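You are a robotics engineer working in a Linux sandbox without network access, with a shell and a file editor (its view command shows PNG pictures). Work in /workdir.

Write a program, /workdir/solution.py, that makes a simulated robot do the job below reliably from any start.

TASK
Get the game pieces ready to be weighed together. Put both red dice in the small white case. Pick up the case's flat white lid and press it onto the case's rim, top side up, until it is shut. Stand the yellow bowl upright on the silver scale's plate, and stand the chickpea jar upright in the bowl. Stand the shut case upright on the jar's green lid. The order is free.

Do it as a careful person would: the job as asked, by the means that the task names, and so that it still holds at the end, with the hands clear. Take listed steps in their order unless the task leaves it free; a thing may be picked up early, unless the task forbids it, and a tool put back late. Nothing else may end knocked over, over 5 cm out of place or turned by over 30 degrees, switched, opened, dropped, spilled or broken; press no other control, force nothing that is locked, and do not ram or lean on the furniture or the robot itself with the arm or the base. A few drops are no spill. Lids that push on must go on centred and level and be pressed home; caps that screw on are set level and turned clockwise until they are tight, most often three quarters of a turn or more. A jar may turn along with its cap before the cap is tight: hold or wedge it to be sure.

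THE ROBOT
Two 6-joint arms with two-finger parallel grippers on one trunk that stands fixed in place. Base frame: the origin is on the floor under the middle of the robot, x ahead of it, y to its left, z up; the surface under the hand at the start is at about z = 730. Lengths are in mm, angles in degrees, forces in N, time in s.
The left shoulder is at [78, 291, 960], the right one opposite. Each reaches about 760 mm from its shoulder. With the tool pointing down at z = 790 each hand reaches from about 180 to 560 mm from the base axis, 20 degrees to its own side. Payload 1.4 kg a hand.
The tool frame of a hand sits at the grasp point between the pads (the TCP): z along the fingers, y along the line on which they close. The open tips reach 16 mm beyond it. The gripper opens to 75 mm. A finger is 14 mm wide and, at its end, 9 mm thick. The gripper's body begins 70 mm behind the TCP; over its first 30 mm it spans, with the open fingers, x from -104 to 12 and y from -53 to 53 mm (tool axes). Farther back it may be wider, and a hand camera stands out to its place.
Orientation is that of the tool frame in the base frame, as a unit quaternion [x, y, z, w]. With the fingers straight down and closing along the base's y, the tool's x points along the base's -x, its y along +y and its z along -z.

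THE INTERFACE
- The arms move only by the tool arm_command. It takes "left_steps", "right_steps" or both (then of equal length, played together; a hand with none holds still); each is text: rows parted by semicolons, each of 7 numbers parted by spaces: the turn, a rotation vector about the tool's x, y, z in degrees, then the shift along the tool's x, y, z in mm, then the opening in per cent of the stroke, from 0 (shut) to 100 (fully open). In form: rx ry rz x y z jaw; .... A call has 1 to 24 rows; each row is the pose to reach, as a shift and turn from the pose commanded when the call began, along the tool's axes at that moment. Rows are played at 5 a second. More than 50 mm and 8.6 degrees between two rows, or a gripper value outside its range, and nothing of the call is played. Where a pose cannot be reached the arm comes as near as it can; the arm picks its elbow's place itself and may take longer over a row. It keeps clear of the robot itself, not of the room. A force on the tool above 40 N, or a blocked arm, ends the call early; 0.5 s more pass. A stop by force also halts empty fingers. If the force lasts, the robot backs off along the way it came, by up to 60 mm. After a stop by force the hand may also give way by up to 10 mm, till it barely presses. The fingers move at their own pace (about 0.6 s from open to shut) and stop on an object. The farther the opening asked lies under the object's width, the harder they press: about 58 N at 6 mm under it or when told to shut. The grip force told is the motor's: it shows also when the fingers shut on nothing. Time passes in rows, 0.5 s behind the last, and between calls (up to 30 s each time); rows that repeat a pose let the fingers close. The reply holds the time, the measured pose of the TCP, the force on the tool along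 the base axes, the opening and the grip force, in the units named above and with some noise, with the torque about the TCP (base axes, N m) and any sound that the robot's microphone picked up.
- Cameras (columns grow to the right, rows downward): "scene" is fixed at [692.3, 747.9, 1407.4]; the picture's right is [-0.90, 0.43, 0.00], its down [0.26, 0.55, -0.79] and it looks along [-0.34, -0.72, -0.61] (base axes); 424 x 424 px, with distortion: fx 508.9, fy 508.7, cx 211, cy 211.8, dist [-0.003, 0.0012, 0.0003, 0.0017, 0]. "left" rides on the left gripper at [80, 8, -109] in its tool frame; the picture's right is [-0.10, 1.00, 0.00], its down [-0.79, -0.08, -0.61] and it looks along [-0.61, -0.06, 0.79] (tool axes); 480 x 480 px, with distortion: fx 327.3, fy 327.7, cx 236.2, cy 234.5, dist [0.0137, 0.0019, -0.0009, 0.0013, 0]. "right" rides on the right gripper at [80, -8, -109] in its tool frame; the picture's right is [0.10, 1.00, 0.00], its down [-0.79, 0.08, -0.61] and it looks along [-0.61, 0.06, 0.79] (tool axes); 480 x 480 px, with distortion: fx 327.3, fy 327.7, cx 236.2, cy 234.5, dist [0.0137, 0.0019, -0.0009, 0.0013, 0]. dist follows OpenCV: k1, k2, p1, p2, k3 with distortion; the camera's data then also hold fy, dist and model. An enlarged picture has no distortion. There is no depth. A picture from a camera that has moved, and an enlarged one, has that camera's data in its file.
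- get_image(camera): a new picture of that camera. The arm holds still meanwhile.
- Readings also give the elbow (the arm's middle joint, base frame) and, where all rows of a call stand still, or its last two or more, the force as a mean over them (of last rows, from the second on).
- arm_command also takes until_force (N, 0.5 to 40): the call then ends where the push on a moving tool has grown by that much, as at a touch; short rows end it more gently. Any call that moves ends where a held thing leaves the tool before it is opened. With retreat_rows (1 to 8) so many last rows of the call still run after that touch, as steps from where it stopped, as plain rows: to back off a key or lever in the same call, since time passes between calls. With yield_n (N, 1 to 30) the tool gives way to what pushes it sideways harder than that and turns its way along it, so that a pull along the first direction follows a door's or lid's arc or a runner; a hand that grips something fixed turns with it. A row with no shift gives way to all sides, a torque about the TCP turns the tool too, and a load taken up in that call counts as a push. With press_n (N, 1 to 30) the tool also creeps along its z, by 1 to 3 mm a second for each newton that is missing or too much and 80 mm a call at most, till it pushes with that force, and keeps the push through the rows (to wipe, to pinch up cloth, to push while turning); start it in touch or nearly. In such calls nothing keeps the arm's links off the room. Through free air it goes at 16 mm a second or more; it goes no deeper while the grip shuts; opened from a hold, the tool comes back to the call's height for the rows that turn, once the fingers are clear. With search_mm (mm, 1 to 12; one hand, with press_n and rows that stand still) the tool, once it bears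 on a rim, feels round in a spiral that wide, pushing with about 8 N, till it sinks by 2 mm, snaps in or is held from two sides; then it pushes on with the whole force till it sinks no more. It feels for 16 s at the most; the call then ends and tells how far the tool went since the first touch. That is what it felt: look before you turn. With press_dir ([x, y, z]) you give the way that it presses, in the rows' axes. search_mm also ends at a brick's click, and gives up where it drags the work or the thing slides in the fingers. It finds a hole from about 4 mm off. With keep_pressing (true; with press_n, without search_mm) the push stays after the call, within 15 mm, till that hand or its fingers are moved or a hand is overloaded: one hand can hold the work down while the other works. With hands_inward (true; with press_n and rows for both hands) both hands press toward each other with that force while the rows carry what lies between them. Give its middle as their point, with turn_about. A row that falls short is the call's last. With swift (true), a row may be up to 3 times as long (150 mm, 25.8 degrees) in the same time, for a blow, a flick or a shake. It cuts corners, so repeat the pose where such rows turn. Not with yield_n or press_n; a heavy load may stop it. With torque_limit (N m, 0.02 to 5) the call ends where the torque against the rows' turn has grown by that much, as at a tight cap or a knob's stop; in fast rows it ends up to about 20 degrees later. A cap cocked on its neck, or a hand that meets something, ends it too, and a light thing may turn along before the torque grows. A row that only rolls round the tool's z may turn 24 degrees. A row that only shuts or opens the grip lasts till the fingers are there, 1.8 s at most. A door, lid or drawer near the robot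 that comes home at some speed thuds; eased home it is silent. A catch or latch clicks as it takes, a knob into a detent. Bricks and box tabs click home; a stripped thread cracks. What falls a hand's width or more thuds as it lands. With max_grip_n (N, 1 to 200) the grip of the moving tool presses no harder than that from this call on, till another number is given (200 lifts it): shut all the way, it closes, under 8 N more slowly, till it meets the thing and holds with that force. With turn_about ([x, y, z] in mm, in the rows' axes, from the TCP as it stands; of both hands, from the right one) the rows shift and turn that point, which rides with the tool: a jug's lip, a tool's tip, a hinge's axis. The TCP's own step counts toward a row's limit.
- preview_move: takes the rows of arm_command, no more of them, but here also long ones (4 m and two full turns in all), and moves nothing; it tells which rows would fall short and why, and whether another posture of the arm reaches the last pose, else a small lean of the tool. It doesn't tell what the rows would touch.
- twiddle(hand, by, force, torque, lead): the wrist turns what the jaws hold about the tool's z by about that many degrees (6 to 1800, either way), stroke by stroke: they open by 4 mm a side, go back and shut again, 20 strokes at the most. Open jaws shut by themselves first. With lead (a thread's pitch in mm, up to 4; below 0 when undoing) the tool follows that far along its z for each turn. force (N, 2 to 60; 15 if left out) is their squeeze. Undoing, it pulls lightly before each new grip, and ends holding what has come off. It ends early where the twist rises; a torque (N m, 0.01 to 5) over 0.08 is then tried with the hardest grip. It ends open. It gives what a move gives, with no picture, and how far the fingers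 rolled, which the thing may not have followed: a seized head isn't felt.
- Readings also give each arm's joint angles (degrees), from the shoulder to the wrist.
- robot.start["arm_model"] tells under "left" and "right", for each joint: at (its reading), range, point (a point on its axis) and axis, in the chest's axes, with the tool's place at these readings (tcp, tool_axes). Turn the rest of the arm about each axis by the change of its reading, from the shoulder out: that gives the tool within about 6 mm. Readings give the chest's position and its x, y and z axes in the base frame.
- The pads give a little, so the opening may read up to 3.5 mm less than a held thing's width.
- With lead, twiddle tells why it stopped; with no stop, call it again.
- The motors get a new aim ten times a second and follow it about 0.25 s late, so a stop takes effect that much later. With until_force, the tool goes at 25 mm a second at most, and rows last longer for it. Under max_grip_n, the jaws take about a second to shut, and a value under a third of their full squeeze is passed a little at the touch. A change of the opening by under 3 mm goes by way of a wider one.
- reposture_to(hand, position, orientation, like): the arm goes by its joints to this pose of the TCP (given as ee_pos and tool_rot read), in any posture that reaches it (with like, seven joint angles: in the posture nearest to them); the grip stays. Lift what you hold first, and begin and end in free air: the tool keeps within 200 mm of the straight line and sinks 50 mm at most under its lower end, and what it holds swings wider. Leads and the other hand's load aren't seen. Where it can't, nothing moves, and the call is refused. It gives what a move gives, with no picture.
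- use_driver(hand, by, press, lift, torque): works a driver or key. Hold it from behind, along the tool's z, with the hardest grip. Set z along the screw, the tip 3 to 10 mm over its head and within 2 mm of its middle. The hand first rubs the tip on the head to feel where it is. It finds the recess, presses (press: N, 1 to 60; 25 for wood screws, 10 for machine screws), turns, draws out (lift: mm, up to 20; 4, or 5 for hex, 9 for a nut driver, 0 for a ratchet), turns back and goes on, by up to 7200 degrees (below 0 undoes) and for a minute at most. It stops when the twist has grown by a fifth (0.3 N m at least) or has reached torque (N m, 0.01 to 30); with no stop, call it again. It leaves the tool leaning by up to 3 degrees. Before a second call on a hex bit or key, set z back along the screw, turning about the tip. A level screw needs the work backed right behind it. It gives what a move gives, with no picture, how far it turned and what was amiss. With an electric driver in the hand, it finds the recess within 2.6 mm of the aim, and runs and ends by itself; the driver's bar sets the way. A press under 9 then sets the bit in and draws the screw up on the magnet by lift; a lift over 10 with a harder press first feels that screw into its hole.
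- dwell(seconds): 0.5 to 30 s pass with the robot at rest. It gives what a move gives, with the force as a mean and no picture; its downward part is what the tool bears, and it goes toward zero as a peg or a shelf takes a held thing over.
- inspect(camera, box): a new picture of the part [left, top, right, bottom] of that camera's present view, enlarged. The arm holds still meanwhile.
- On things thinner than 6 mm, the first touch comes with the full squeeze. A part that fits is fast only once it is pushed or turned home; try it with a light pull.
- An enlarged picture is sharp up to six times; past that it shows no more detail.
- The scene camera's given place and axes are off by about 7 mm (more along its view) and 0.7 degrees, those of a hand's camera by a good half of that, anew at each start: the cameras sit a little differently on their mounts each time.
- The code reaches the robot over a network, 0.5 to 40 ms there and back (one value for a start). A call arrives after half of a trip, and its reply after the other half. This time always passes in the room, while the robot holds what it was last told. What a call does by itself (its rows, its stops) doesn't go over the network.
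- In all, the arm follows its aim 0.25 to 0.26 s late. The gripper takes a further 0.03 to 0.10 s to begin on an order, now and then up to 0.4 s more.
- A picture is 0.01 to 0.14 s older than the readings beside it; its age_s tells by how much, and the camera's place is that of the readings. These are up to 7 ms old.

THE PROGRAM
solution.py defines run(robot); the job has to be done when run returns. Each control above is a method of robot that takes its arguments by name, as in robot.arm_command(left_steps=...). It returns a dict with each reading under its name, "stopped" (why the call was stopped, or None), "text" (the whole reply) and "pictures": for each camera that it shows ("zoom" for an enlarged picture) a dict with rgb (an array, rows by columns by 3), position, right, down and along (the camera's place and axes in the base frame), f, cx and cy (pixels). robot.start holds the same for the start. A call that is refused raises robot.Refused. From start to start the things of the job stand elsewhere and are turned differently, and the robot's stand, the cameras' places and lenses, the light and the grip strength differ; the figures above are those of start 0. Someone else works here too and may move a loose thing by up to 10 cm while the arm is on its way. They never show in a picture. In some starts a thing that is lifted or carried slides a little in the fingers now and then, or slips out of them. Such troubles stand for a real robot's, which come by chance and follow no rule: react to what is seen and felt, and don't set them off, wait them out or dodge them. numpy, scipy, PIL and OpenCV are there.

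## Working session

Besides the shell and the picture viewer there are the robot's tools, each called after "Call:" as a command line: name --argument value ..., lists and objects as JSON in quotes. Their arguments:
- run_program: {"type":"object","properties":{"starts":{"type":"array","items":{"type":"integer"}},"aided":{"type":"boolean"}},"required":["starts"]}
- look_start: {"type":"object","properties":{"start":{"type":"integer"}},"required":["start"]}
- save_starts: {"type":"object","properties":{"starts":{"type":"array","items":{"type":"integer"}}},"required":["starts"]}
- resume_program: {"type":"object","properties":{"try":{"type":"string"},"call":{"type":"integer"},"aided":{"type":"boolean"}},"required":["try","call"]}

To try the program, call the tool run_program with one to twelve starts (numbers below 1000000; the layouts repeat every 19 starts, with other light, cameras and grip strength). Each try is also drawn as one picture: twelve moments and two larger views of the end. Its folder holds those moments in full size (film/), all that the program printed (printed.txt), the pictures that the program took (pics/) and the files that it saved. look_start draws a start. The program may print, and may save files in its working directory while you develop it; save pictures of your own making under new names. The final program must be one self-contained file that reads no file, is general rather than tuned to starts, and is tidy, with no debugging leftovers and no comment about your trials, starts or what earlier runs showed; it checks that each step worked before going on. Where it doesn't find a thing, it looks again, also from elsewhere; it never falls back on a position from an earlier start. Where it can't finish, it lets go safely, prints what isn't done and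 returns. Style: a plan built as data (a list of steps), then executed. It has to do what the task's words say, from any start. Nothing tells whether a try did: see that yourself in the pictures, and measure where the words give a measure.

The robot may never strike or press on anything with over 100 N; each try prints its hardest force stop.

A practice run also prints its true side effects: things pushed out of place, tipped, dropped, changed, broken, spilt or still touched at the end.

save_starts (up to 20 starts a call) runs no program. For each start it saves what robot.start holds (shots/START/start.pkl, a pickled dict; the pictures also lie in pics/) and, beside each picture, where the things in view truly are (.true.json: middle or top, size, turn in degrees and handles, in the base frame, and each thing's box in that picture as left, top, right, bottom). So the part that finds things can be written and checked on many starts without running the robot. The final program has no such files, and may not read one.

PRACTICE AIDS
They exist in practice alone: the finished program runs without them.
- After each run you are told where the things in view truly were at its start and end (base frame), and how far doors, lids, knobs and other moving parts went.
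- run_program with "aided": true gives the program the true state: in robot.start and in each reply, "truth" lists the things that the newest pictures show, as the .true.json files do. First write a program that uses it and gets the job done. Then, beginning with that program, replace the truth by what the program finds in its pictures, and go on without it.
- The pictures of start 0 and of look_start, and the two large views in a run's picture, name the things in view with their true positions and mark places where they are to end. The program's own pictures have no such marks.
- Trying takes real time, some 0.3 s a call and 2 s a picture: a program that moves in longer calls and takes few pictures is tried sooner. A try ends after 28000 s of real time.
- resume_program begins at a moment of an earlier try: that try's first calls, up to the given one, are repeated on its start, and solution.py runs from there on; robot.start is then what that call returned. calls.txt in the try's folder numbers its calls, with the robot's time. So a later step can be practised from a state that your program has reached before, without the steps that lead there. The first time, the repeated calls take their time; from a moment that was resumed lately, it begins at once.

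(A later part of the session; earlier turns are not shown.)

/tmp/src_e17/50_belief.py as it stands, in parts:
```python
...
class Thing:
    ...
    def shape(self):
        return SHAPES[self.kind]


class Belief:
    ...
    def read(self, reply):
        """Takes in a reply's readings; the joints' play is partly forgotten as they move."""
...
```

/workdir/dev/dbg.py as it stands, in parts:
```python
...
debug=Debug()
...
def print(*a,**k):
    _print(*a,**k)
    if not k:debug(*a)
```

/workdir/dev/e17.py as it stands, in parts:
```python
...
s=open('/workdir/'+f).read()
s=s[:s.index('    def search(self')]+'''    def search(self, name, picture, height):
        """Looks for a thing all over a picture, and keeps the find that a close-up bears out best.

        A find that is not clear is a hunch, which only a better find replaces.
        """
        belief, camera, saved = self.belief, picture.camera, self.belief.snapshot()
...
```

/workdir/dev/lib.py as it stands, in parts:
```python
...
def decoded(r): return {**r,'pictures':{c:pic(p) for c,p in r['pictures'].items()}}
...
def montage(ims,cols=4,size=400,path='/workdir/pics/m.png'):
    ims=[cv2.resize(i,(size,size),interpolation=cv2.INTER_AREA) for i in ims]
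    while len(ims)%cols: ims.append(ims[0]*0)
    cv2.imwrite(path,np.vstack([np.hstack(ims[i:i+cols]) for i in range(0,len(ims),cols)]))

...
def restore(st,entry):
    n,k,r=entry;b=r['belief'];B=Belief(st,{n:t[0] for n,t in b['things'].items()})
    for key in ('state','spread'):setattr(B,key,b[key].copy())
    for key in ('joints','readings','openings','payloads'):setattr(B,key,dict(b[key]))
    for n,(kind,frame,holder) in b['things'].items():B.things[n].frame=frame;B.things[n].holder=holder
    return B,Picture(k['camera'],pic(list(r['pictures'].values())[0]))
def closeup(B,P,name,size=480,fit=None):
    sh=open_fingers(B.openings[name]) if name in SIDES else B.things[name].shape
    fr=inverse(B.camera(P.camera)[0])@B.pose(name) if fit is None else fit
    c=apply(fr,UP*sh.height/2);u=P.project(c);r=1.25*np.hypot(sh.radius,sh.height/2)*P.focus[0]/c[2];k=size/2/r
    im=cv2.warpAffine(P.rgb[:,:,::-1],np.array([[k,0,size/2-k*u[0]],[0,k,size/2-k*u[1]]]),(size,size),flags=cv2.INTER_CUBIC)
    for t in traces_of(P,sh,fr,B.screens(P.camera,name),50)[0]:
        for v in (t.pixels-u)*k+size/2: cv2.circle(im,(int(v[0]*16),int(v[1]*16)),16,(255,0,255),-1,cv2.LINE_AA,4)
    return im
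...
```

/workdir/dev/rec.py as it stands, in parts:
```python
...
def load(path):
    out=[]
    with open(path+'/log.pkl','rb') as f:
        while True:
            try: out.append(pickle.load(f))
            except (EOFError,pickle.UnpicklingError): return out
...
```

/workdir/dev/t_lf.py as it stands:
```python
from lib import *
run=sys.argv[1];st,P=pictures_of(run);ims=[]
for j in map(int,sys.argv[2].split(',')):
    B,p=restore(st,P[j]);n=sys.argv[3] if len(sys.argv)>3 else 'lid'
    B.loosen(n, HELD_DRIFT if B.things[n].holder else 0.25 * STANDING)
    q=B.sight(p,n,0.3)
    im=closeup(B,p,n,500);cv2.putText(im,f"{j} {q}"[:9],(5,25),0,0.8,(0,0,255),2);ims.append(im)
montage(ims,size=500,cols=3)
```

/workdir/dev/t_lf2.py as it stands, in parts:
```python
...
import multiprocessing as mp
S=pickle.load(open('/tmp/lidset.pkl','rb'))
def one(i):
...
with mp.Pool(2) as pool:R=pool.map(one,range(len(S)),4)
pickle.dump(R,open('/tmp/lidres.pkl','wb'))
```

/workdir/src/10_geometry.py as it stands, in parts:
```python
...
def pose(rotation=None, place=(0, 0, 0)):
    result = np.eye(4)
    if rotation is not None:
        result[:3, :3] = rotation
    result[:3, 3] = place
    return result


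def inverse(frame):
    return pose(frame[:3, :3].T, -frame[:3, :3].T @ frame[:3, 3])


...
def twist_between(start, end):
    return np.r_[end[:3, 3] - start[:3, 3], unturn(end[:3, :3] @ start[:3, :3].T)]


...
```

```bash
cd /tmp/bash_jobs.1000/fa54e2553242; cat stderr; cat stdout | cut -c1-150 | head -120
```

```text
real	14m21.415s
user	26m45.681s
sys	0m16.749s
False 135 [0.21 0.61 0.66 0.7  0.76 0.82 0.86]
True 310 [0.41 0.5  0.54 0.63 0.73 0.8  0.88]
031_start132 52 H plain 0.58/0.42 loose 0.21/0.24 best[5] 0.58/0.45 [ -0.1  -1.9   2.4 -12.3   0.7   0.9] 13.7 6.7
031_start136 46 H plain 0.64/0.43 loose 0.68/0.59 best[1] 0.68/0.59 [ -0.1  -1.2   1.7 -13.    1.3   0.8] 0.0 0.0
031_start137 46 H plain 0.58/0.47 loose 0.59/0.47 best[8] 0.70/0.49 [ -0.   -1.2   0.4 -13.    0.8   0.8] 1.3 12.7
031_start137 53 H plain 0.53/0.51 loose 0.57/0.49 best[8] 0.64/0.46 [ -0.2  -1.3  -0.6 -12.2   1.4   1. ] 1.8 11.8
031_start137 58 H plain 0.55/0.49 loose 0.55/0.49 best[8] 0.56/0.41 [ -0.1  -1.2   0.3 -12.6   1.2   1.1] 1.3 12.5
032_start142 53 H plain 0.65/0.40 loose 0.67/0.40 best[2] 0.67/0.40 [-0.1 -0.1  2.5 -1.7 -0.  -0.2] 0.8 0.4
032_start144 45 H plain 0.58/0.29 loose 0.41/0.40 best[10] 0.61/0.20 [-0.1  0.6 -0.   5.   0.3  0.3] 8.0 9.6
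032_start144 49 H plain 0.59/0.22 loose 0.61/0.54 best[1] 0.61/0.54 [-2.4 10.3  7.9 13.6  2.4  2.1] 0.0 0.0
032_start145 45 H plain 0.67/0.26 loose 0.49/0.37 best[5] 0.73/0.44 [ 0.1 -1.5  1.2 -7.8 -0.8 -0.4] 3.1 7.4
032_start146 45 H plain 0.60/0.36 loose 0.59/0.35 best[2] 0.74/0.55 [ -0.2  -1.6   0.8 -12.3   1.6   0.7] 1.6 11.7
032_start151 45 H plain 0.57/0.36 loose 0.62/0.40 best[1] 0.62/0.40 [ 0.2 -0.1  2.2 -1.  -1.   0.1] 0.0 0.0
033_start111 57 H plain 0.60/0.35 loose 0.66/0.41 best[13] 0.67/0.19 [-0.   1.   0.   5.8  0.3  0.7] 1.7 8.8
033_start111 59 H plain 0.49/0.30 loose 0.79/0.57 best[9] 0.80/0.57 [-0.1  1.2  0.5  3.9  0.7  0.7] 0.6 0.2
033_start156 46 H plain 0.58/0.32 loose 0.39/0.42 best[5] 0.64/0.60 [ -0.1  -1.2   1.1 -12.5   1.2   0.6] 2.5 7.1
033_start160 45 H plain 0.73/0.53 loose 0.56/0.50 best[2] 0.82/0.54 [-0.2 -0.1  2.3 -1.2 -0.4 -0.2] 4.0 2.7
033_start160 52 H plain 0.75/0.49 loose 0.79/0.49 best[2] 0.82/0.53 [-0.   0.   2.4 -1.1 -0.  -0.2] 1.4 0.7
034_start163 43 H plain 0.57/0.36 loose 0.57/0.33 best[5] 0.62/0.37 [ 0.1 -1.8  1.1 -4.5 -0.3 -0.3] 1.9 4.3
034_start163 47 H plain 0.51/0.21 loose 0.70/0.58 best[1] 0.70/0.58 [-2.2 10.   7.2 13.   2.3  2.1] 0.0 0.0
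034_start164 42 s plain 0.58/0.65 loose 0.55/0.65 best[5] 0.86/0.53 [-0.2  2.8 -0.  -0.7 -0.3  0. ] 2.3 0.6
034_start165 56 H plain 0.57/0.37 loose 0.31/0.31 best[2] 0.61/0.51 [-0.1 -0.8  1.4 -8.5  1.6  0.7] 10.2 10.6
034_start167 45 H plain 0.63/0.45 loose 0.65/0.47 best[8] 0.69/0.58 [ -0.1  -1.1   0.5 -12.3   1.6   0.7] 1.1 12.1
034_start167 54 H plain 0.70/0.49 loose 0.40/0.33 best[3] 0.71/0.53 [ 0.  -0.3  2.9 -0.8  0.2  0.1] 20.4 10.4
034_start167 59 H plain 0.51/0.35 loose 0.69/0.59 best[8] 0.70/0.59 [ 0.   2.3  0.3 -9.3  0.8  0.5] 0.8 0.3
034_start167 64 H plain 0.61/0.47 loose 0.69/0.77 best[11] 0.71/0.77 [  0.2   3.2  -0.2 -13.7   1.    0.9] 1.1 0.5
034_start167 67 H plain 0.64/0.54 loose 0.69/0.72 best[10] 0.72/0.73 [ -0.1   3.1  -1.9 -11.2   1.2   0.7] 0.6 1.2
034_start167 69 H plain 0.61/0.45 loose 0.61/0.70 best[10] 0.65/0.68 [ -0.    3.1  -2.9 -10.6   1.3   0.6] 0.5 1.5
034_start167 72 H plain 0.56/0.40 loose 0.60/0.66 best[5] 0.63/0.67 [  0.    3.2  -1.8 -11.9   1.    0.7] 0.9 0.6
034_start167 74 H plain 0.45/0.48 loose 0.67/0.73 best[1] 0.67/0.73 [  0.2   6.1  -1.7 -32.5   2.4   2.1] 0.0 0.0
034_start167 82 H plain 0.86/0.67 loose 0.92/0.71 best[13] 0.94/0.71 [ 0.1 -0.6  0.9  5.  -0.1 -0.2] 1.3 1.2
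034_start174 45 H plain 0.55/0.39 loose 0.56/0.40 best[11] 0.59/0.48 [ -0.1  -1.3  -1.8 -11.4   0.9   0.5] 2.4 11.1
035_start127 22 H plain 0.84/0.64 loose 0.85/0.65 best[2] 0.85/0.63 [ 0.  -0.1  2.3 -0.7 -0.1 -0.1] 2.0 0.7
035_start135 11 s plain 0.13/-0.13 loose 0.44/0.62 best[1] 0.44/0.62 [14.7  7.2  7.7 -0.1 -0.5  0.5] 0.0 0.0
035_start170 17 H plain 0.47/0.42 loose 0.30/0.51 best[7] 0.68/0.48 [-0.3 -3.4  0.3  7.7 -0.4 -0.3] 20.5 8.9
035_start170 22 H plain 0.47/0.23 loose 0.55/0.53 best[4] 0.69/0.53 [-0.2 -3.8  2.   7.9 -0.7 -0.4] 23.0 4.7
035_start170 33 H plain 0.54/0.49 loose 0.55/0.48 best[10] 0.63/0.40 [ 0.1  1.2  0.4  3.8 -0.1  0.1] 1.3 3.9
035_start170 35 H plain 0.26/-0.05 loose 0.22/0.25 best[4] 0.70/0.37 [ 0.7  3.8  4.1  5.2 -0.3 -0.6] 14.0 8.3
035_start170 37 H plain 0.46/0.27 loose 0.26/0.09 best[12] 0.71/0.39 [ 0.4  2.7  1.8  7.6 -0.8 -0.8] 14.1 9.5
035_start170 40 H plain 0.51/0.33 loose 0.51/0.36 best[3] 0.70/0.39 [ 0.4  2.5  3.8  7.5 -1.  -0.7] 5.1 7.5
035_start170 42 H plain 0.45/0.31 loose 0.25/0.28 best[10] 0.72/0.41 [ 0.4  2.7  2.7  7.4 -1.2 -0.8] 13.3 11.6
035_start170 45 H plain 0.49/0.37 loose 0.39/0.28 best[8] 0.60/0.26 [ 0.8  4.2  3.4  2.3 -0.1 -0.5] 22.6 3.5
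035_start78 17 s plain 0.13/-0.14 loose 0.45/0.59 best[1] 0.45/0.59 [-18.8   5.    8.   -0.5   1.6  -1.3] 0.0 0.0
035_start78 19 s plain 0.43/0.34 loose 0.57/0.36 best[1] 0.57/0.36 [-8.1  3.6  3.7 -0.2  0.8 -0.5] 0.0 0.0
035_start78 22 s plain 0.50/0.55 loose 0.50/0.55 best[5] 0.72/0.68 [-4.2  0.3 -2.2  0.1  0.2 -0.5] 3.6 0.7
035_start78 31 H plain 0.63/0.61 loose 0.49/0.55 best[8] 0.67/0.64 [  0.1  -1.   -0.2 -11.9   1.    0.9] 2.4 7.9
035_start78 36 s plain 0.53/0.57 loose 0.79/0.49 best[1] 0.79/0.49 [-0.3  2.2  2.7 -0.  -0.  -0. ] 0.0 0.0
035_start78 40 H plain 0.38/0.16 loose 0.38/0.41 best[7] 0.68/0.35 [-0.3  2.7  2.1  8.6  0.9  0.6] 6.1 16.1
035_start78 42 H plain 0.51/0.38 loose 0.51/0.38 best[7] 0.67/0.35 [-0.4  2.4  2.3  7.5  0.7  0.3] 3.3 7.7
035_start78 52 H plain 0.47/0.32 loose 0.46/0.30 best[7] 0.66/0.34 [-0.3  2.6  2.4  7.4  1.   0.6] 3.2 7.7
035_start78 57 H plain 0.34/0.31 loose 0.53/0.21 best[4] 0.62/0.38 [-0.6  4.8  3.4 15.5  1.7  0.9] 2.0 6.5
035_start78 64 H plain 0.53/0.08 loose 0.26/0.06 best[11] 0.64/0.29 [ 0.2  2.9 -2.2 -7.8 -0.8 -0.6] 9.4 2.9
035_start78 122 H plain 0.60/0.51 loose 0.53/0.48 best[11] 0.74/0.55 [ 0.2 -2.2 -2.9 -6.9 -0.3 -0.6] 2.4 4.6
035_start82 15 H plain 0.51/0.27 loose 0.40/0.30 best[11] 0.63/0.42 [ 0.1  1.  -2.4 -6.9  0.3  0.7] 7.4 16.3
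035_start82 17 H plain 0.67/0.69 loose 0.71/0.66 best[11] 0.75/0.70 [ -0.   -1.1   0.6 -12.7   1.2   0.6] 2.0 11.6
```

```bash
cd /workdir/dev; cat > t_lf4.py <<'E'
from lib import *
S=pickle.load(open('/tmp/lidset.pkl','rb'));R=pickle.load(open('/tmp/lidres.pkl','rb'));ims=[]
for a in sys.argv[1:]:
    run,j=a.split(':');i=next(i for i,s in enumerate(S) if s[0].endswith(run) and s[1]==int(j))
    B,p=restore(*S[i][2:]);res=R[i][3];k=int(np.argmax([r[0] for r in res]))
    for r in (res[0],res[k]):
        im=closeup(B,p,'lid',400,r[2]);cv2.putText(im,f"{a} {r[0]:.2f}",(5,25),0,0.7,(0,0,255),2);ims.append(im)
montage(ims,size=400,cols=4)
E
python3 t_lf4.py 1_start137:46 2_start146:45 2_start144:49 4_start163:47 4_start167:45 5_start170:22 5_start82:17 4_start164:42
```

```text
(no output)
```

View /workdir/pics/m.png

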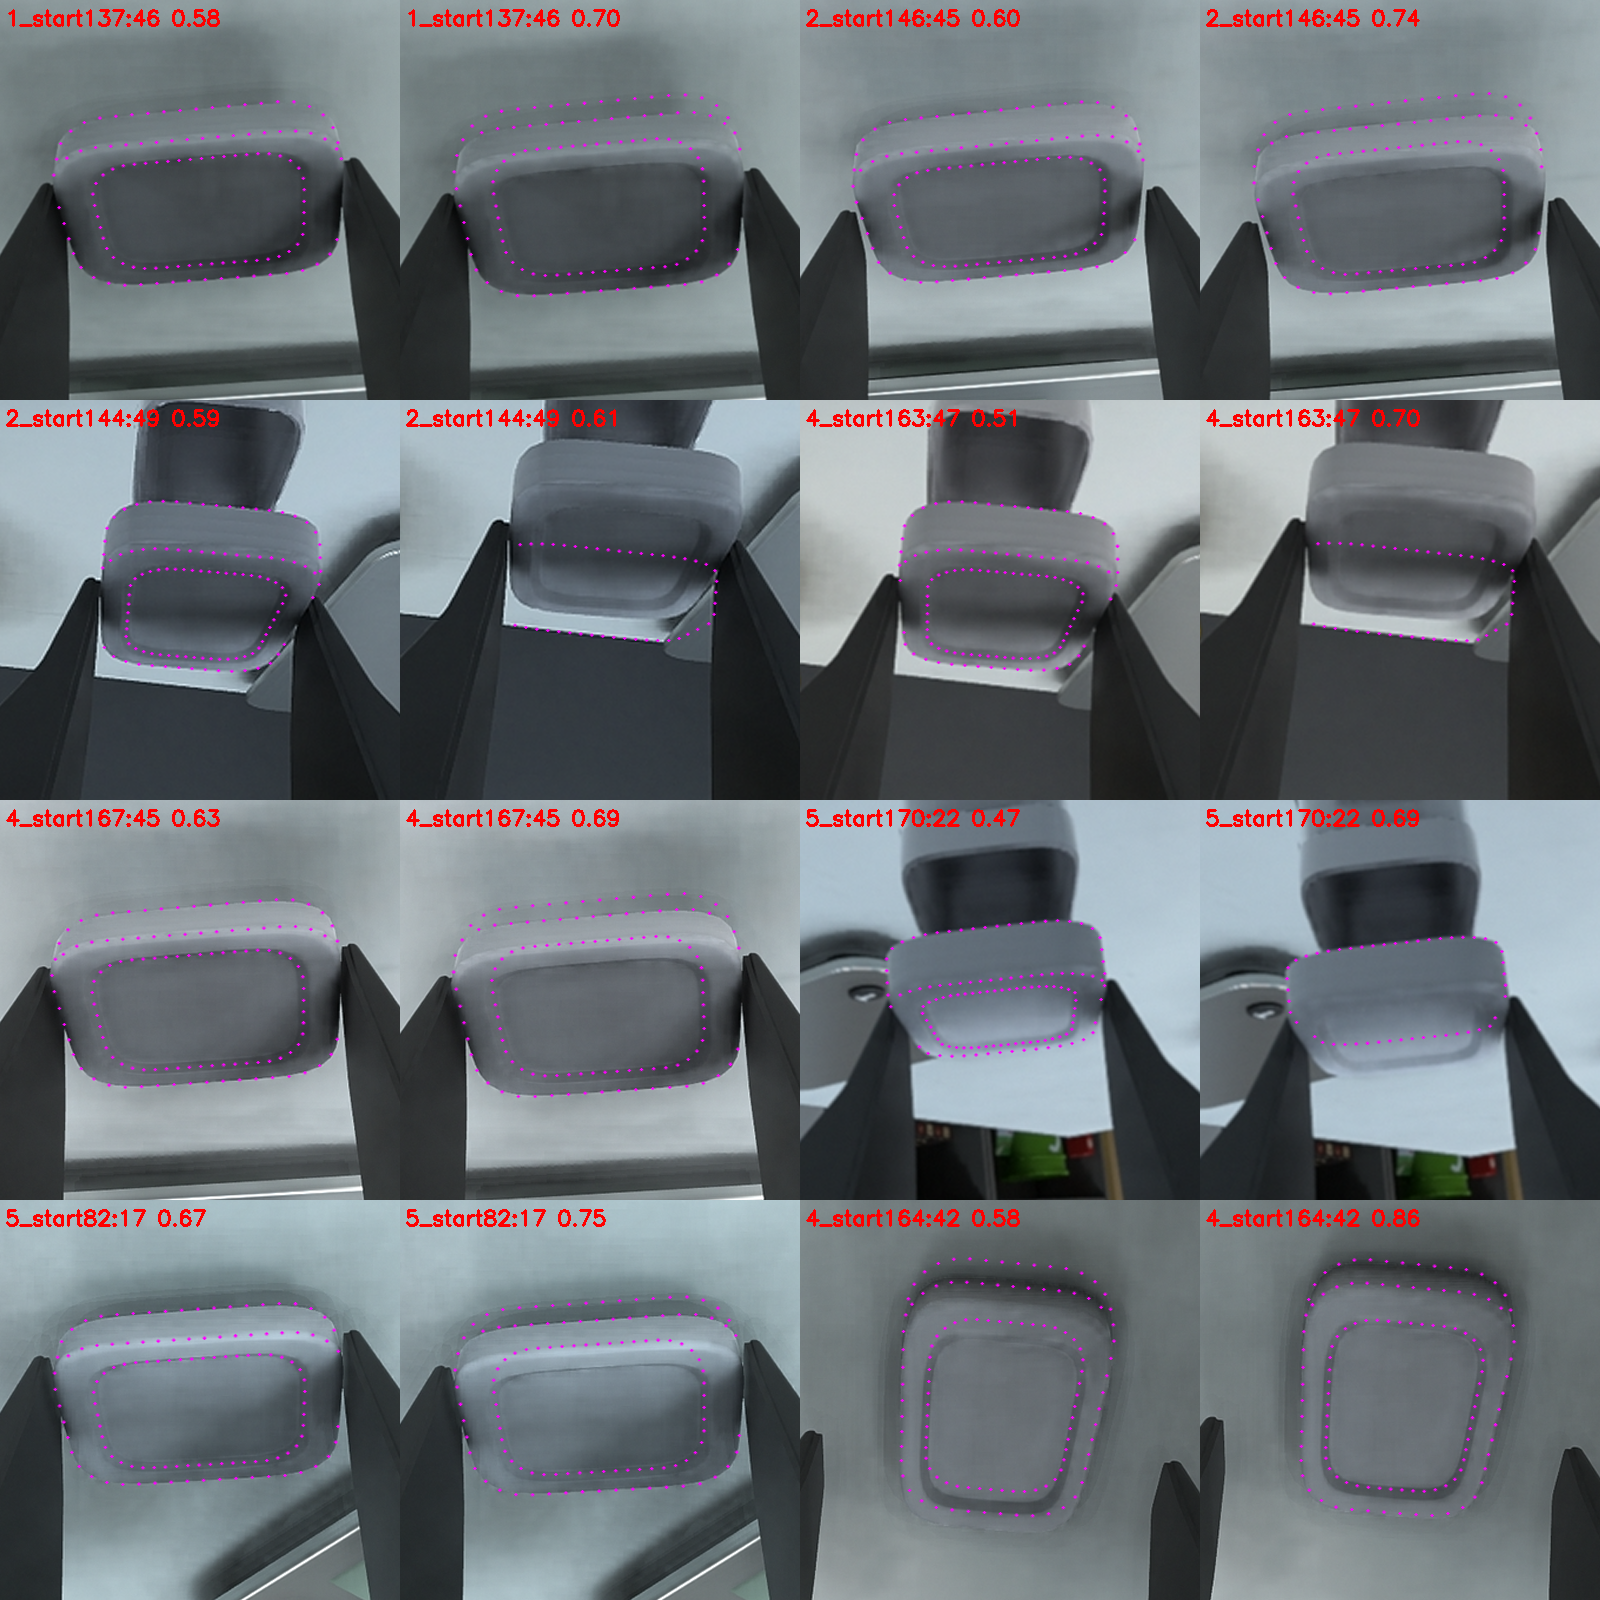

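```bash
cd /workdir/dev; cat > mk_lid2.py <<'E'
# episodes: all calls from the last look before the lid is gripped until it is no longer held
from lib import *
out=[]
for d in sorted(glob.glob('/workdir/runs/03[1-5]_*')):
    L=load(d);st=decoded(L[0][2])
    st={**st,'pictures':{c:{**p,'rgb':np.zeros((p['rgb'].shape[0],1,3),np.uint8)} for c,p in st['pictures'].items()}}
    ep=None;j=-1
    for n,k,r,_ in L[1:]:
        if r['pictures']:
            j+=1;b=r.get('belief');held=b and b['things']['lid'][2]
            if held and ep is None: ep=[];out.append((d.split('/')[-1],st,ep))
            if not held: ep=None
        if ep is not None and len(ep)<90: ep.append((j,n,k,r))
os.makedirs('/tmp/eps',exist_ok=True)
for i,e in enumerate(out):pickle.dump(e,open(f'/tmp/eps/{i:03d}.pkl','wb'))
print(len(out))
E
cat > t_lf5.py <<'E'
from lib import *
for f in sorted(glob.glob('/tmp/eps/*.pkl')):
    run,st,ep=pickle.load(open(f,'rb'));side=ep[0][3]['belief']['things']['lid'][2];fr=[]
    for j,n,k,r in ep:
        if n=='arm_command' and r[side+'_ft_force'][2]>10:break
        if r['pictures']:
            B,p=restore(st,(n,k,r));fr.append(inverse(B.pose(side))@B.pose('lid'))
    print(f[-7:-4],run,ep[0][0],side[0],round(B.openings[side]),'pitch',round(np.degrees(np.arcsin(-fr[0][2,2]))),len(fr),twist_between(fr[0],fr[min(2,len(fr)-1)]).round(1),twist_between(fr[0],fr[-1]).round(1))
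E
python3 mk_lid2.py; python3 t_lf5.py
```

```text
64
000 031_start130 61 l 58 pitch 89 9 [-0.7  0.1 -1.2  0.5  0.3  0.3] [-1.   0.1 -0.8  0.6  0.7  0.3]
001 031_start131 44 l 40 pitch 90 9 [-1.1 -0.1 -1.1  0.8 -1.6 -0.2] [-0.7 -0.1 -1.4  0.9 -0.9  0.4]
002 031_start132 44 l 57 pitch 67 9 [-2.5 -0.1 -1.1 -0.5 -3.4 -0.1] [-1.8  0.1 -2.  -0.5 -1.5 -0.4]
003 031_start133 44 l 40 pitch 82 9 [ 0.3 -0.2  0.3  0.5 -1.1 -0.7] [ 1.1 -0.2 -0.7  0.8 -0.4 -0.6]
004 031_start134 50 r 40 pitch 89 9 [ 0.3  0.1 -0.8  0.4  0.   0.5] [ 1.2 -0.2  3.5  0.6  1.3  0.4]
005 031_start135 44 l 57 pitch 89 9 [-0.4 -0.  -0.5 -0.1 -0.3 -0.2] [0.5 0.  2.  0.4 0.1 0.4]
006 031_start136 45 l 57 pitch 82 9 [-2.2  0.2 -1.9  0.4 -0.   0.6] [-2.4  0.1 -1.4  0.3  0.3  0.6]
007 031_start137 45 l 57 pitch 82 9 [-1.1 -0.  -1.2  0.   0.2  0. ] [-1.   0.1 -1.2  0.2  0.4  0. ]
008 031_start138 52 r 40 pitch 82 9 [ 0.   0.1 -1.1 -0.4 -0.7  0.4] [-1.3 -0.1  2.8  0.2 -1.2  0.5]
009 031_start139 58 l 57 pitch 90 9 [-1.7  0.1 -0.5  0.5 -1.   0.2] [-1.7  0.  -0.4  0.4 -1.1  0.2]
010 031_start140 43 l 57 pitch 90 9 [-0.5 -0.   0.2  0.6  0.4  0.2] [-0.8 -0.1  1.   0.8  0.2  0.2]
011 031_start141 42 r 40 pitch 90 8 [ 0.3  0.  -0.4  0.1 -0.7 -0.2] [ 0.4 -0.  -0.6 -0.1 -0.4 -0. ]
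012 032_start142 52 r 40 pitch 82 9 [-0.8  0.  -0.2 -0.3 -7.5  0.3] [-2.3  0.  -0.5 -0.2 -0.8  0.1]
013 032_start143 53 r 40 pitch 90 9 [-1.6 -0.  -1.1  0.4 -1.6  0.2] [-1.3 -0.  -1.3  0.3 -0.9  0.5]
014 032_start144 44 r 40 pitch 59 9 [-0.   0.1  0.1  0.3 -2.9  0.1] [-0.3 -0.1 -2.1  0.3  0.6  0.1]
015 032_start145 44 r 40 pitch 84 9 [-1.6 -0.  -1.  -0.  -1.  -0.1] [-4.1 -0.   0.1 -0.1  1.1 -0.4]
016 032_start146 44 l 56 pitch 74 9 [-1.2  0.1 -1.6  0.7  0.1 -0.3] [-1.2 -0.  -1.3  0.6  0.6 -0.3]
017 032_start147 45 r 40 pitch 58 9 [-2.2  0.2 -1.5 -0.2 -0.2  0.3] [-1.7 -0.  -1.9 -0.   0.5  0.4]
018 032_start148 44 l 57 pitch 82 9 [-1.1  0.2 -2.1  0.5 -0.2  0.7] [-0.3  0.1 -0.2  0.3  0.1  0.8]
019 032_start150 43 l 40 pitch 90 9 [-0.2  0.  -0.3  0.1 -1.3 -0.4] [-0.2  0.  -0.2  0.3 -1.2  0.4]
020 032_start151 44 l 57 pitch 67 9 [-1.9  0.1 -1.3 -1.1 -3.7 -0.2] [-2.6  0.2 -0.8 -0.5 -1.7  0.3]
021 032_start153 55 r 40 pitch 89 9 [-1.6  0.  -0.2  0.  -1.  -0. ] [-1.2 -0.2 -0.6  0.4 -0.3  0.4]
022 032_start157 46 r 40 pitch 83 9 [ 0.3 -0.  -1.5  0.9 -0.9 -0. ] [ 0.2 -0.1 -1.1  1.  -1.1 -0.2]
023 033_start111 56 r 40 pitch 75 9 [ 0.2  0.  -0.8  0.7 -5.8 -0.2] [-1.1  0.1 -1.4  0.2 -0.2 -0.1]
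024 033_start134 53 r 40 pitch 90 9 [ 2.  -0.  -0.6  0.   0.2  0. ] [ 2.5 -0.1  1.4  0.1  0.7  0.4]
025 033_start149 65 l 57 pitch 90 9 [-0.8 -0.1  0.1  0.5 -0.8  0.2] [-0.7 -0.   0.2  0.5 -0.2  0.2]
026 033_start152 44 l 40 pitch 90 9 [-0.5 -0.1  0.7  0.1 -0.4  0.3] [-0.5 -0.1  0.1  0.4 -1.2  0.4]
027 033_start154 51 l 57 pitch 90 9 [-0.9 -0.  -0.8 -0.2 -0.5 -0.2] [-0.8  0.  -0.6  0.  -0.1  0. ]
028 033_start155 44 l 57 pitch 82 9 [-1.9 -0.  -1.6  0.  -0.6  0.3] [-2.  -0.1 -1.2 -0.1 -0.9  0.2]
029 033_start156 45 l 57 pitch 83 9 [-1.6  0.  -0.3  0.7 -0.2  0.6] [-1.2  0.  -0.5  0.7  1.1  0.4]
030 033_start158 49 l 57 pitch 90 9 [-2.4  0.1 -0.6  0.5 -1.1  0.6] [-2.1  0.1 -0.8  0.2 -0.6  0.3]
031 033_start159 43 l 57 pitch 89 9 [-1.1  0.1 -1.  -0.2  0.3 -0.2] [-1.2  0.1 -0.7 -0.1 -0.1 -0.2]
032 033_start160 44 r 40 pitch 89 9 [-0.7  0.2 -0.9 -0.2 -0.8 -0.2] [-0.6  0.  -0.9 -0.2 -0.6 -0. ]
033 033_start161 53 r 40 pitch 83 9 [-1.6 -0.1 -0.4 -0.1 -1.3  0. ] [-1.4 -0.1 -0.6  0.  -1.1  0.2]
034 033_start162 56 r 40 pitch 90 8 [-0.3  0.1 -1.2  0.1 -1.2  0.7] [-0.1 -0.1 -1.3  0.  -0.9  0.4]
035 034_start163 42 r 40 pitch 58 9 [-1.7 -0.1 -0.9  0.3  0.4  0.3] [-0.9 -0.  -1.6  0.2  0.6  0.1]
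036 034_start164 43 r 40 pitch 83 9 [-3.6 -0.  -2.  -0.2 -1.8 -0. ] [-3.4 -0.  -2.2 -0.1 -1.3  0.1]
037 034_start165 55 l 57 pitch 75 9 [-0.3  0.1 -0.9 -0.4 -4.4  0.2] [-0.9  0.  -1.4 -0.7  0.1  0.1]
038 034_start166 43 r 40 pitch 59 9 [-1.5 -0.1 -0.9  0.2  0.3  0.1] [-1.4 -0.2 -1.1  0.4  0.5 -0.2]
039 034_start167 44 l 57 pitch 82 9 [-1.8  0.2 -0.6  0.3 -0.6  0.6] [-1.6  0.1 -0.6  0.  -0.3  0.2]
040 034_start168 44 l 57 pitch 90 9 [-0.6  0.  -0.8  0.8  0.1  0.5] [-0.1  0.1  1.7  0.5  0.5  0.4]
041 034_start169 44 l 40 pitch 90 9 [-0.   0.3 -1.4  0.4 -0.6 -0.1] [ 0.   0.1 -1.3  0.4 -1.2  0.2]
042 034_start170 44 l 57 pitch 67 9 [-1.9 -0.1 -1.4 -1.  -2.2 -1.3] [-2.5  0.1 -1.6 -0.7  1.2 -0.5]
043 034_start171 52 l 40 pitch 82 9 [ 0.4 -0.   0.3 -0.1 -0.7  0.2] [ 1.2  0.  -0.5  0.1 -0.2  0.4]
044 034_start172 60 r 40 pitch 89 8 [-0.7 -0.1  0.   0.3 -0.7  0.1] [-0.5 -0.2 -0.4  0.6 -0.4  0.5]
045 034_start173 45 l 57 pitch 90 9 [-0.6 -0.1 -0.5  0.6 -0.3  0.1] [-0.7 -0.1 -0.2  0.9 -0.4  0.4]
046 034_start174 44 l 57 pitch 82 9 [-1.5  0.2 -0.8  0.4  0.8  0.3] [-1.2  0.  -0.7  0.2  0.6  0.1]
047 035_start127 14 l 40 pitch 75 9 [-1.6  0.  -2.6  0.7 -0.6  0.1] [-0.7  0.2 -3.7  0.9 -0.4 -0. ]
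048 035_start135 14 r 57 pitch 82 4 [ 1.8 -0.1 -2.2  0.2 -1.6 -0.4] [ 2.  -0.  -2.4  0.3 -1.4 -0.3]
049 035_start135 23 r 39 pitch 83 9 [-1.8  0.1 -0.1 -0.  -0.8 -0.2] [-0.9  0.1  4.3 -0.3  0.8  0.4]
050 035_start136 15 l 40 pitch 82 9 [-0.1  0.  -0.8  0.6 -1.4  0.4] [ 0.5  0.  -1.7  0.5 -0.4  0.1]
051 035_start137 14 l 40 pitch 90 9 [ 1.4  0.1  3.6 -0.3 -0.3  0.3] [1.9 0.  5.8 0.2 0.3 0.5]
052 035_start148 14 l 40 pitch 82 9 [-0.2 -0.  -0.7  0.9 -1.1 -0. ] [-1.6  0.2  1.2  0.4 -1.1  0.6]
053 035_start158 20 l 57 pitch 82 4 [-1.8  0.1 -1.  -0.  -1.4  0.1] [-1.8  0.1 -0.9  0.1 -1.6  0.1]
054 035_start158 29 r 40 pitch 75 9 [-2.  -0.  -1.4  0.2 -0.5 -0.1] [-2.   0.1 -1.2  0.   0.3  0. ]
055 035_start167 14 l 40 pitch 82 9 [ 0.3 -0.1  0.1  0.7 -1.1  0.1] [ 1.   0.  -0.9  1.  -0.7  0.1]
056 035_start170 14 l 40 pitch 50 9 [-1.5 -0.2 -1.7  0.9  2.1 -0.3] [-1.5 -0.3 -2.   0.8  1.4 -0.6]
057 035_start170 32 l 40 pitch 67 9 [ 1.6  0.4  0.2 -1.8 -7.6  0.2] [ 1.6  0.4  0.2 -1.8 -7.6  0.2]
058 035_start174 14 l 40 pitch 82 9 [-0.8  0.   0.1  0.6 -1.4  0.1] [-0.1  0.1 -0.7  0.4 -0.2  0.2]
059 035_start78 27 l 57 pitch 83 5 [-1.  -0.1 -0.   0.2 -1.4 -0.2] [-1.1 -0.2  0.4  0.2 -1.8 -0.3]
060 035_start78 37 r 40 pitch 76 9 [ 0.8 -0.1 -1.   0.3 -7.2  0.2] [ 1.2 -0.2 -1.3  0.2 -6.8  0.5]
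061 035_start82 14 l 57 pitch 83 4 [-0.1  0.  -0.3  0.5  0.2  1.6] [-1.6  0.  -1.2  0.5  0.1  1.5]
062 035_start82 23 r 40 pitch 74 9 [-1.2 -0.  -0.1  0.4 -0.8  0. ] [-1.2  0.1  0.   0.3  0.2  0.1]
063 035_start83 14 r 40 pitch 74 9 [-1.5  0.2 -0.  -0.6 -0.8  0.7] [-1.4  0.1 -0.1 -0.5 -0.3  0.4]
```

```bash
cd /workdir/dev; sed -n '/^press the lid/,$p' ../runs/035_start170/debug.txt | cut -c1-170 | head -60
```

```text
press the lid onto the case
pick lid left [560.6 -19.2 748.   63.8   0.  -10.   -0. ]
   #10 l jar-0.58/1.0/-1 lid+0.75/1.0/2 die 1+0.94/1.0/1 scale+0.54/0.3/7
   #10 l lid+0.75/1.0/2 jar+0.62/1.0/2 die 1+0.94/1.0/1 scale+0.58/0.3/3
   #10 l die 1+0.92/1.0/1 jar+0.62/1.0/2 lid+0.74/1.0/1 scale+0.59/0.3/3
   #10 l jar-0.58/1.0/-1 lid+0.75/1.0/2 die 1+0.94/1.0/1
   #10 l jar-0.42/0.7/-1 lid+0.77/1.0/2 die 1+0.94/1.0/2 scale+0.55/0.3/5
   #10 l lid+0.77/1.0/2 jar+0.60/1.0/2 die 1+0.94/1.0/2 scale+0.54/0.3/7
   #10 l die 1+0.94/1.0/2 jar-0.58/1.0/-1 lid+0.75/1.0/2 scale+0.55/0.3/6
   #10 l jar-0.42/0.7/-1 lid+0.77/1.0/2 die 1+0.94/1.0/2
   #11 l lid+0.75/1.0/7
   #12 l jar+0.68/0.7/1 lid+0.63/1.0/3 die 1+0.95/1.0/1
   #13 l lid+0.71/1.0/3
  at grasp [-1.1  0.2 -1.5  0.1  0.2 -0.1] [-3.4  1.4  4.2]
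   TRUTH lid [590, 124, 735] yaw -135 tilt 0 err [ 4.7  0.1 -0. ]
   bear 0 0.0 [-3.4  1.4  4.2] []
   touch 2.0
  width 40.2
   #14 l jar+0.73/0.7/4 lid+0.62/1.0/2 die 1+0.92/1.0/0
   #15 l lid+0.69/1.0/0
   TRUTH lid [590, 124, 767] yaw -135 tilt 0 err [3.3 0.4 0.8]
   #16 l jar+0.73/0.6/4 case+0.74/0.9/3 lid+0.56/1.0/0 die 1+1.00/1.0/2 die 2+0.84/1.0/3 scale+0.90/0.4/1
   #17 l case+0.71/0.8/1 lid-0.47/1.0/-1 (again)-0.29/1.0/-1
   #18 l jar+0.54/0.7/1 case+0.79/0.9/1 lid+0.56/1.0/1 die 1+1.00/1.0/2 scale+0.92/0.4/1
   #19 l case+0.74/0.9/1 lid+0.56/1.0/0
   #20 s case+0.75/0.7/3 lid+0.67/0.8/2
   #21 l jar+0.60/0.5/1 case+0.78/0.7/1 lid+0.54/1.0/1 die 1+1.00/1.0/2 die 2+0.85/0.3/2 scale+0.92/0.4/1
   #22 l case+0.78/0.7/1 lid-0.47/1.0/-1 (again)-0.55/1.0/-1
   TRUTH case [418, -2, 765] yaw 14 tilt 0 err [ 4.  -0.3  0.3] | lid [420, 0, 817] yaw -164 tilt 1 err [ 2.1 -2.1  0.3]
   lower 8 [-1.   0.9 -4.1 -0.1  0.1  0.2] [-0.6  1.3  4.9]
   bear 7 5.2 [ 0.6  0.  15.9] []
   TRUTH lid [422, -2, 803] yaw -164 tilt 6 err [ 0.6 -1.2 -2.2] | case [419, -3, 765] yaw 15 tilt 0 err [3.  0.7 0.3]
   rocked -1.0 [0. 0. 0.] pivot 1.4
   #23 l jar+0.56/0.6/1 case+0.74/0.9/3 lid+0.80/1.0/4 die 1+1.00/1.0/2 scale+0.90/0.4/1
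   #24 l case+0.74/0.9/3 lid+0.89/1.0/0
   #25 l bowl+0.70/0.7/1 case+0.96/0.7/1 lid+0.86/1.0/0 die 2+0.95/1.0/6
   #26 l lid+0.94/1.0/1
   TRUTH lid [479, 64, 752] yaw 91 tilt 1 err [ 1.6 -4.  -0.3]
   lower 5 [-0.4  0.9 -0.1  0.2  0.3  0.1] [-1.7  0.3  1.9]
   bear 1 0.6 [-3.   1.2  3.8] []
   TRUTH lid [479, 63, 735] yaw 91 tilt 1 err [ 1.3 -3.7 -0.4]
   TRUTH lid [479, 63, 735] yaw 91 tilt 0 err [ 2.1 -3.9  0. ]
  trouble: the lid did not snap home
   #27 s bowl+0.90/1.0/2 jar+0.95/1.0/1 case+0.98/1.0/2 lid+0.68/1.0/1 scale+0.87/1.0/2
press the lid onto the case
pick lid left [482.4 -29.  748.9 -60.9  -0.    6.   -0. ]
   #28 l case+0.85/0.5/4 lid-0.45/1.0/-1 die 2+0.91/1.0/5 scale+0.67/0.4/3
   #28 l lid-0.46/1.0/-1 case+0.85/0.5/4 die 2+0.91/1.0/5 scale+0.67/0.4/3
   #28 l die 2+0.89/1.0/1 case+0.78/0.4/4 lid-0.40/1.0/-1 scale+0.67/0.4/3
   #28 l scale+0.56/0.4/9 case+0.64/0.4/10 lid-0.46/1.0/-1 die 2+0.91/1.0/4
   #28 l case+0.88/0.4/3 lid+0.70/1.0/2 die 2+0.91/1.0/4 scale+0.68/0.4/6
   #28 l lid+0.71/1.0/1 case+0.85/0.4/3 die 2+0.91/1.0/4 scale+0.68/0.4/6
   #28 l die 2+0.89/1.0/1 case+0.91/0.4/4 lid+0.70/1.0/2 scale+0.68/0.4/5
   #28 l case+0.88/0.4/3 lid+0.70/1.0/2 die 2+0.91/1.0/4
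   #29 l lid+0.86/1.0/1
   #30 l case+0.95/0.2/2 lid+0.83/1.0/2 die 2+0.94/1.0/2 scale+0.71/0.3/1
   #31 l lid+0.84/1.0/1
  at grasp [ 4.  -3.3 -1.1 -0.7 -1.4 -0.3] [-4.9  3.9  4.4]
   TRUTH lid [479, 63, 735] yaw 91 tilt 0 err [ 2.7 -2.2 -0. ]
   bear 0 0.0 [-4.9  3.9  4.4] []
```

```bash
cd /workdir/dev; python3 t_lf.py 035_start170 12,13,14,15,17,19,22,24,27
```

```text
(no output)
```

View /workdir/pics/m.png

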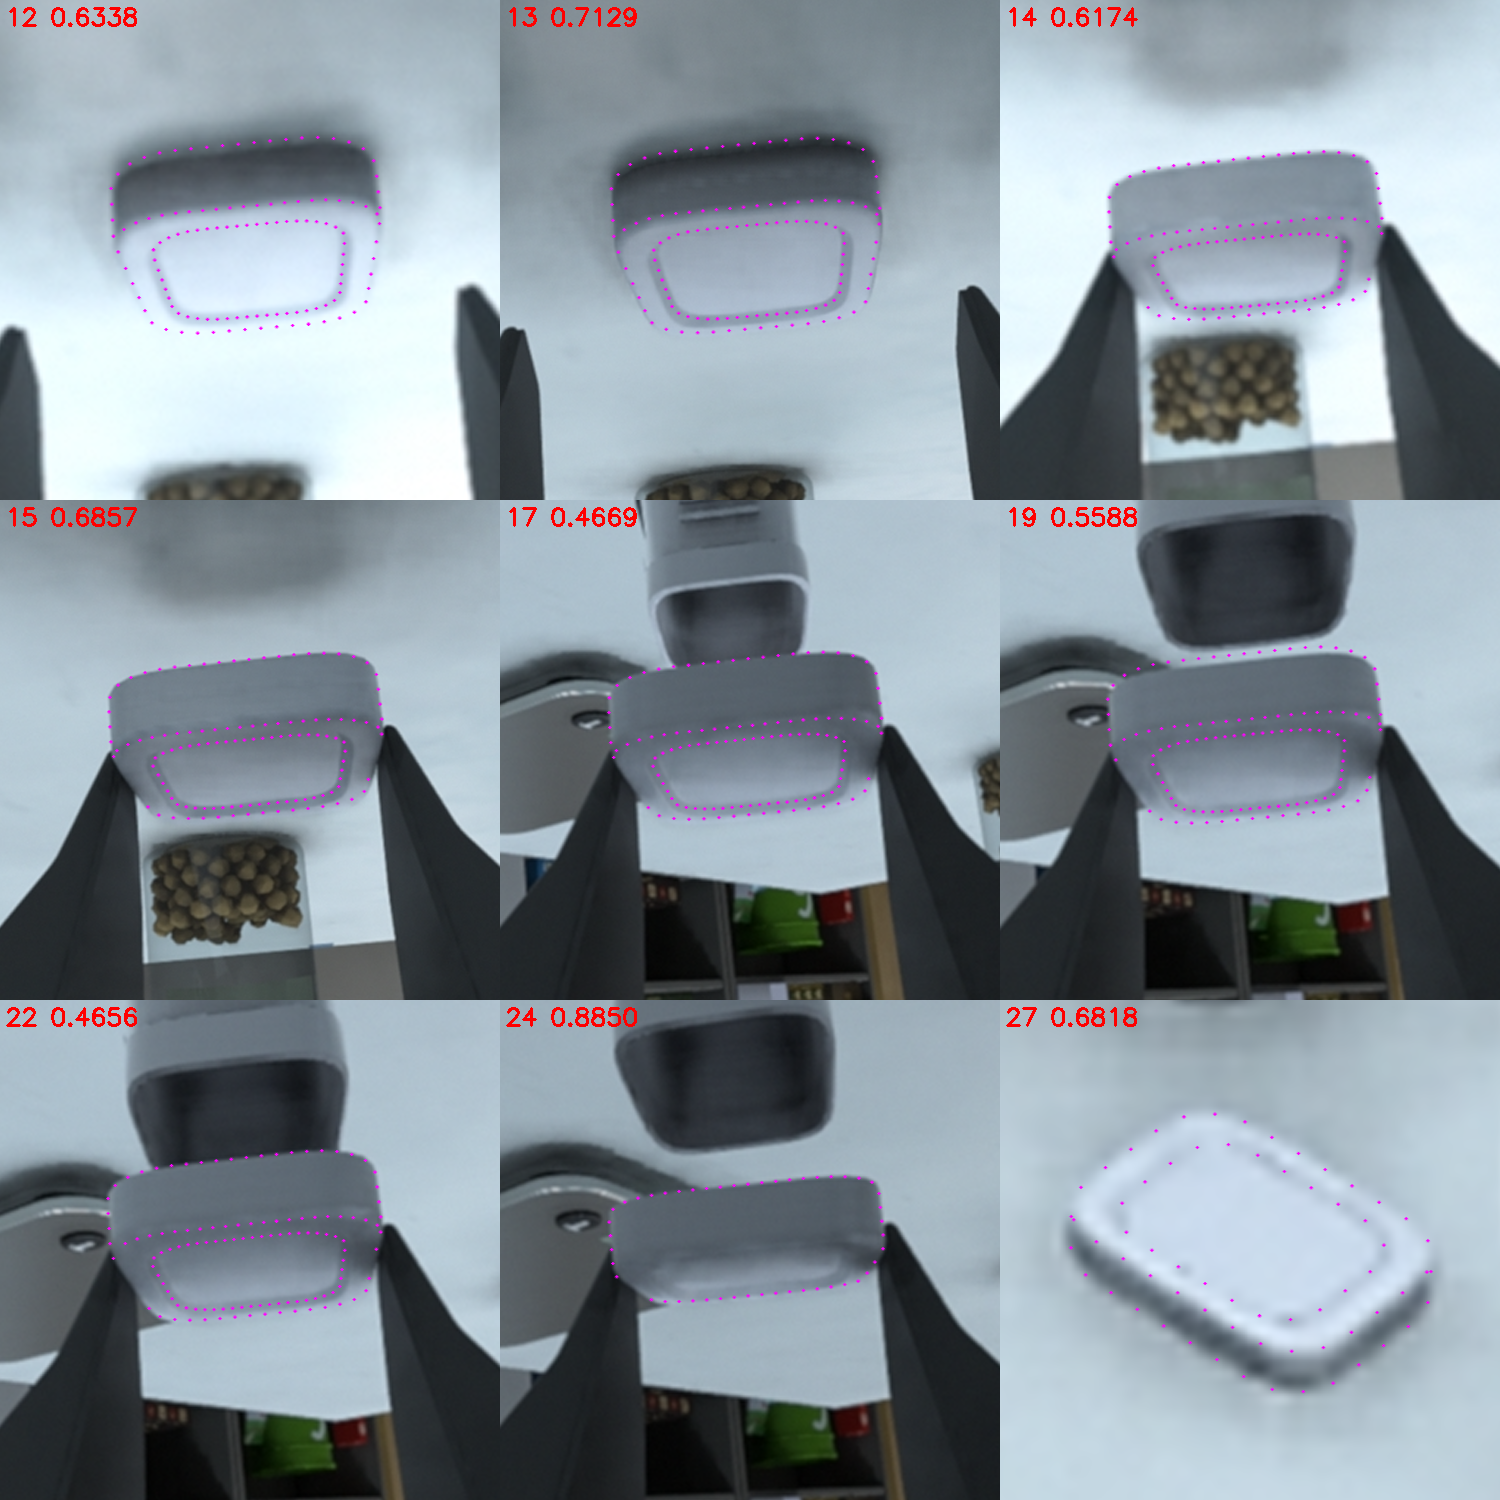

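```bash
cd /workdir/dev; cat > t_lid4.py <<'E'
import re,glob,collections,numpy as np
T=collections.defaultdict(list)
for f in sorted(glob.glob('/workdir/runs/02[2-9]_*/debug.txt')+glob.glob('/workdir/runs/03*/debug.txt')):
    t=open(f).read()
    for ep in t.split('pick lid ')[1:]:
        ep=re.split(r'pick |trouble',ep)[0] if 'rocked' in re.split(r'pick ',ep)[0] else ''
        n=len(re.findall('rocked',ep))
        if not n:continue
        pol=ep[ep.index('[')+1:ep.index(']')].split();w=float(re.findall(r'width (\S+)',ep)[0])
        T[w>50,round((60+float(pol[5]))/8)*8].append(str(n)+('' if 'snap' in ep else 'F'))
for k in sorted(T):print(k,len(T[k]),' '.join(sorted(T[k])))
E
python3 t_lid4.py
```

```text
(False, 48) 1 1F
(False, 56) 10 1 1 1 1 1 1 1 1 1 2
(False, 64) 1 3
(False, 72) 11 1 1 1 1 1 1 2 2 2 3 3F
(False, 80) 28 1 1 1 1 1 1 1 1 1 1 1 1 1 1 1 1 1 1 1 1 1 1 1 1 1 2 2 2
(False, 88) 26 1 1 1 1 1 1 1 1 1 1 1 1 1 1 1 1 1 1 1 1 1 1 2 2 2 3
(True, 64) 8 1 1 1 1 1 2 5F 7
(True, 72) 4 1 1 1 1
(True, 80) 22 1 1 1 1 1 1 1 1 1 1 1 1 1 1 1 1 2 2 2 2 2 5F
(True, 88) 15 1 1 1 1 1 1 1 1 1 1 1 2 2 3 4
```

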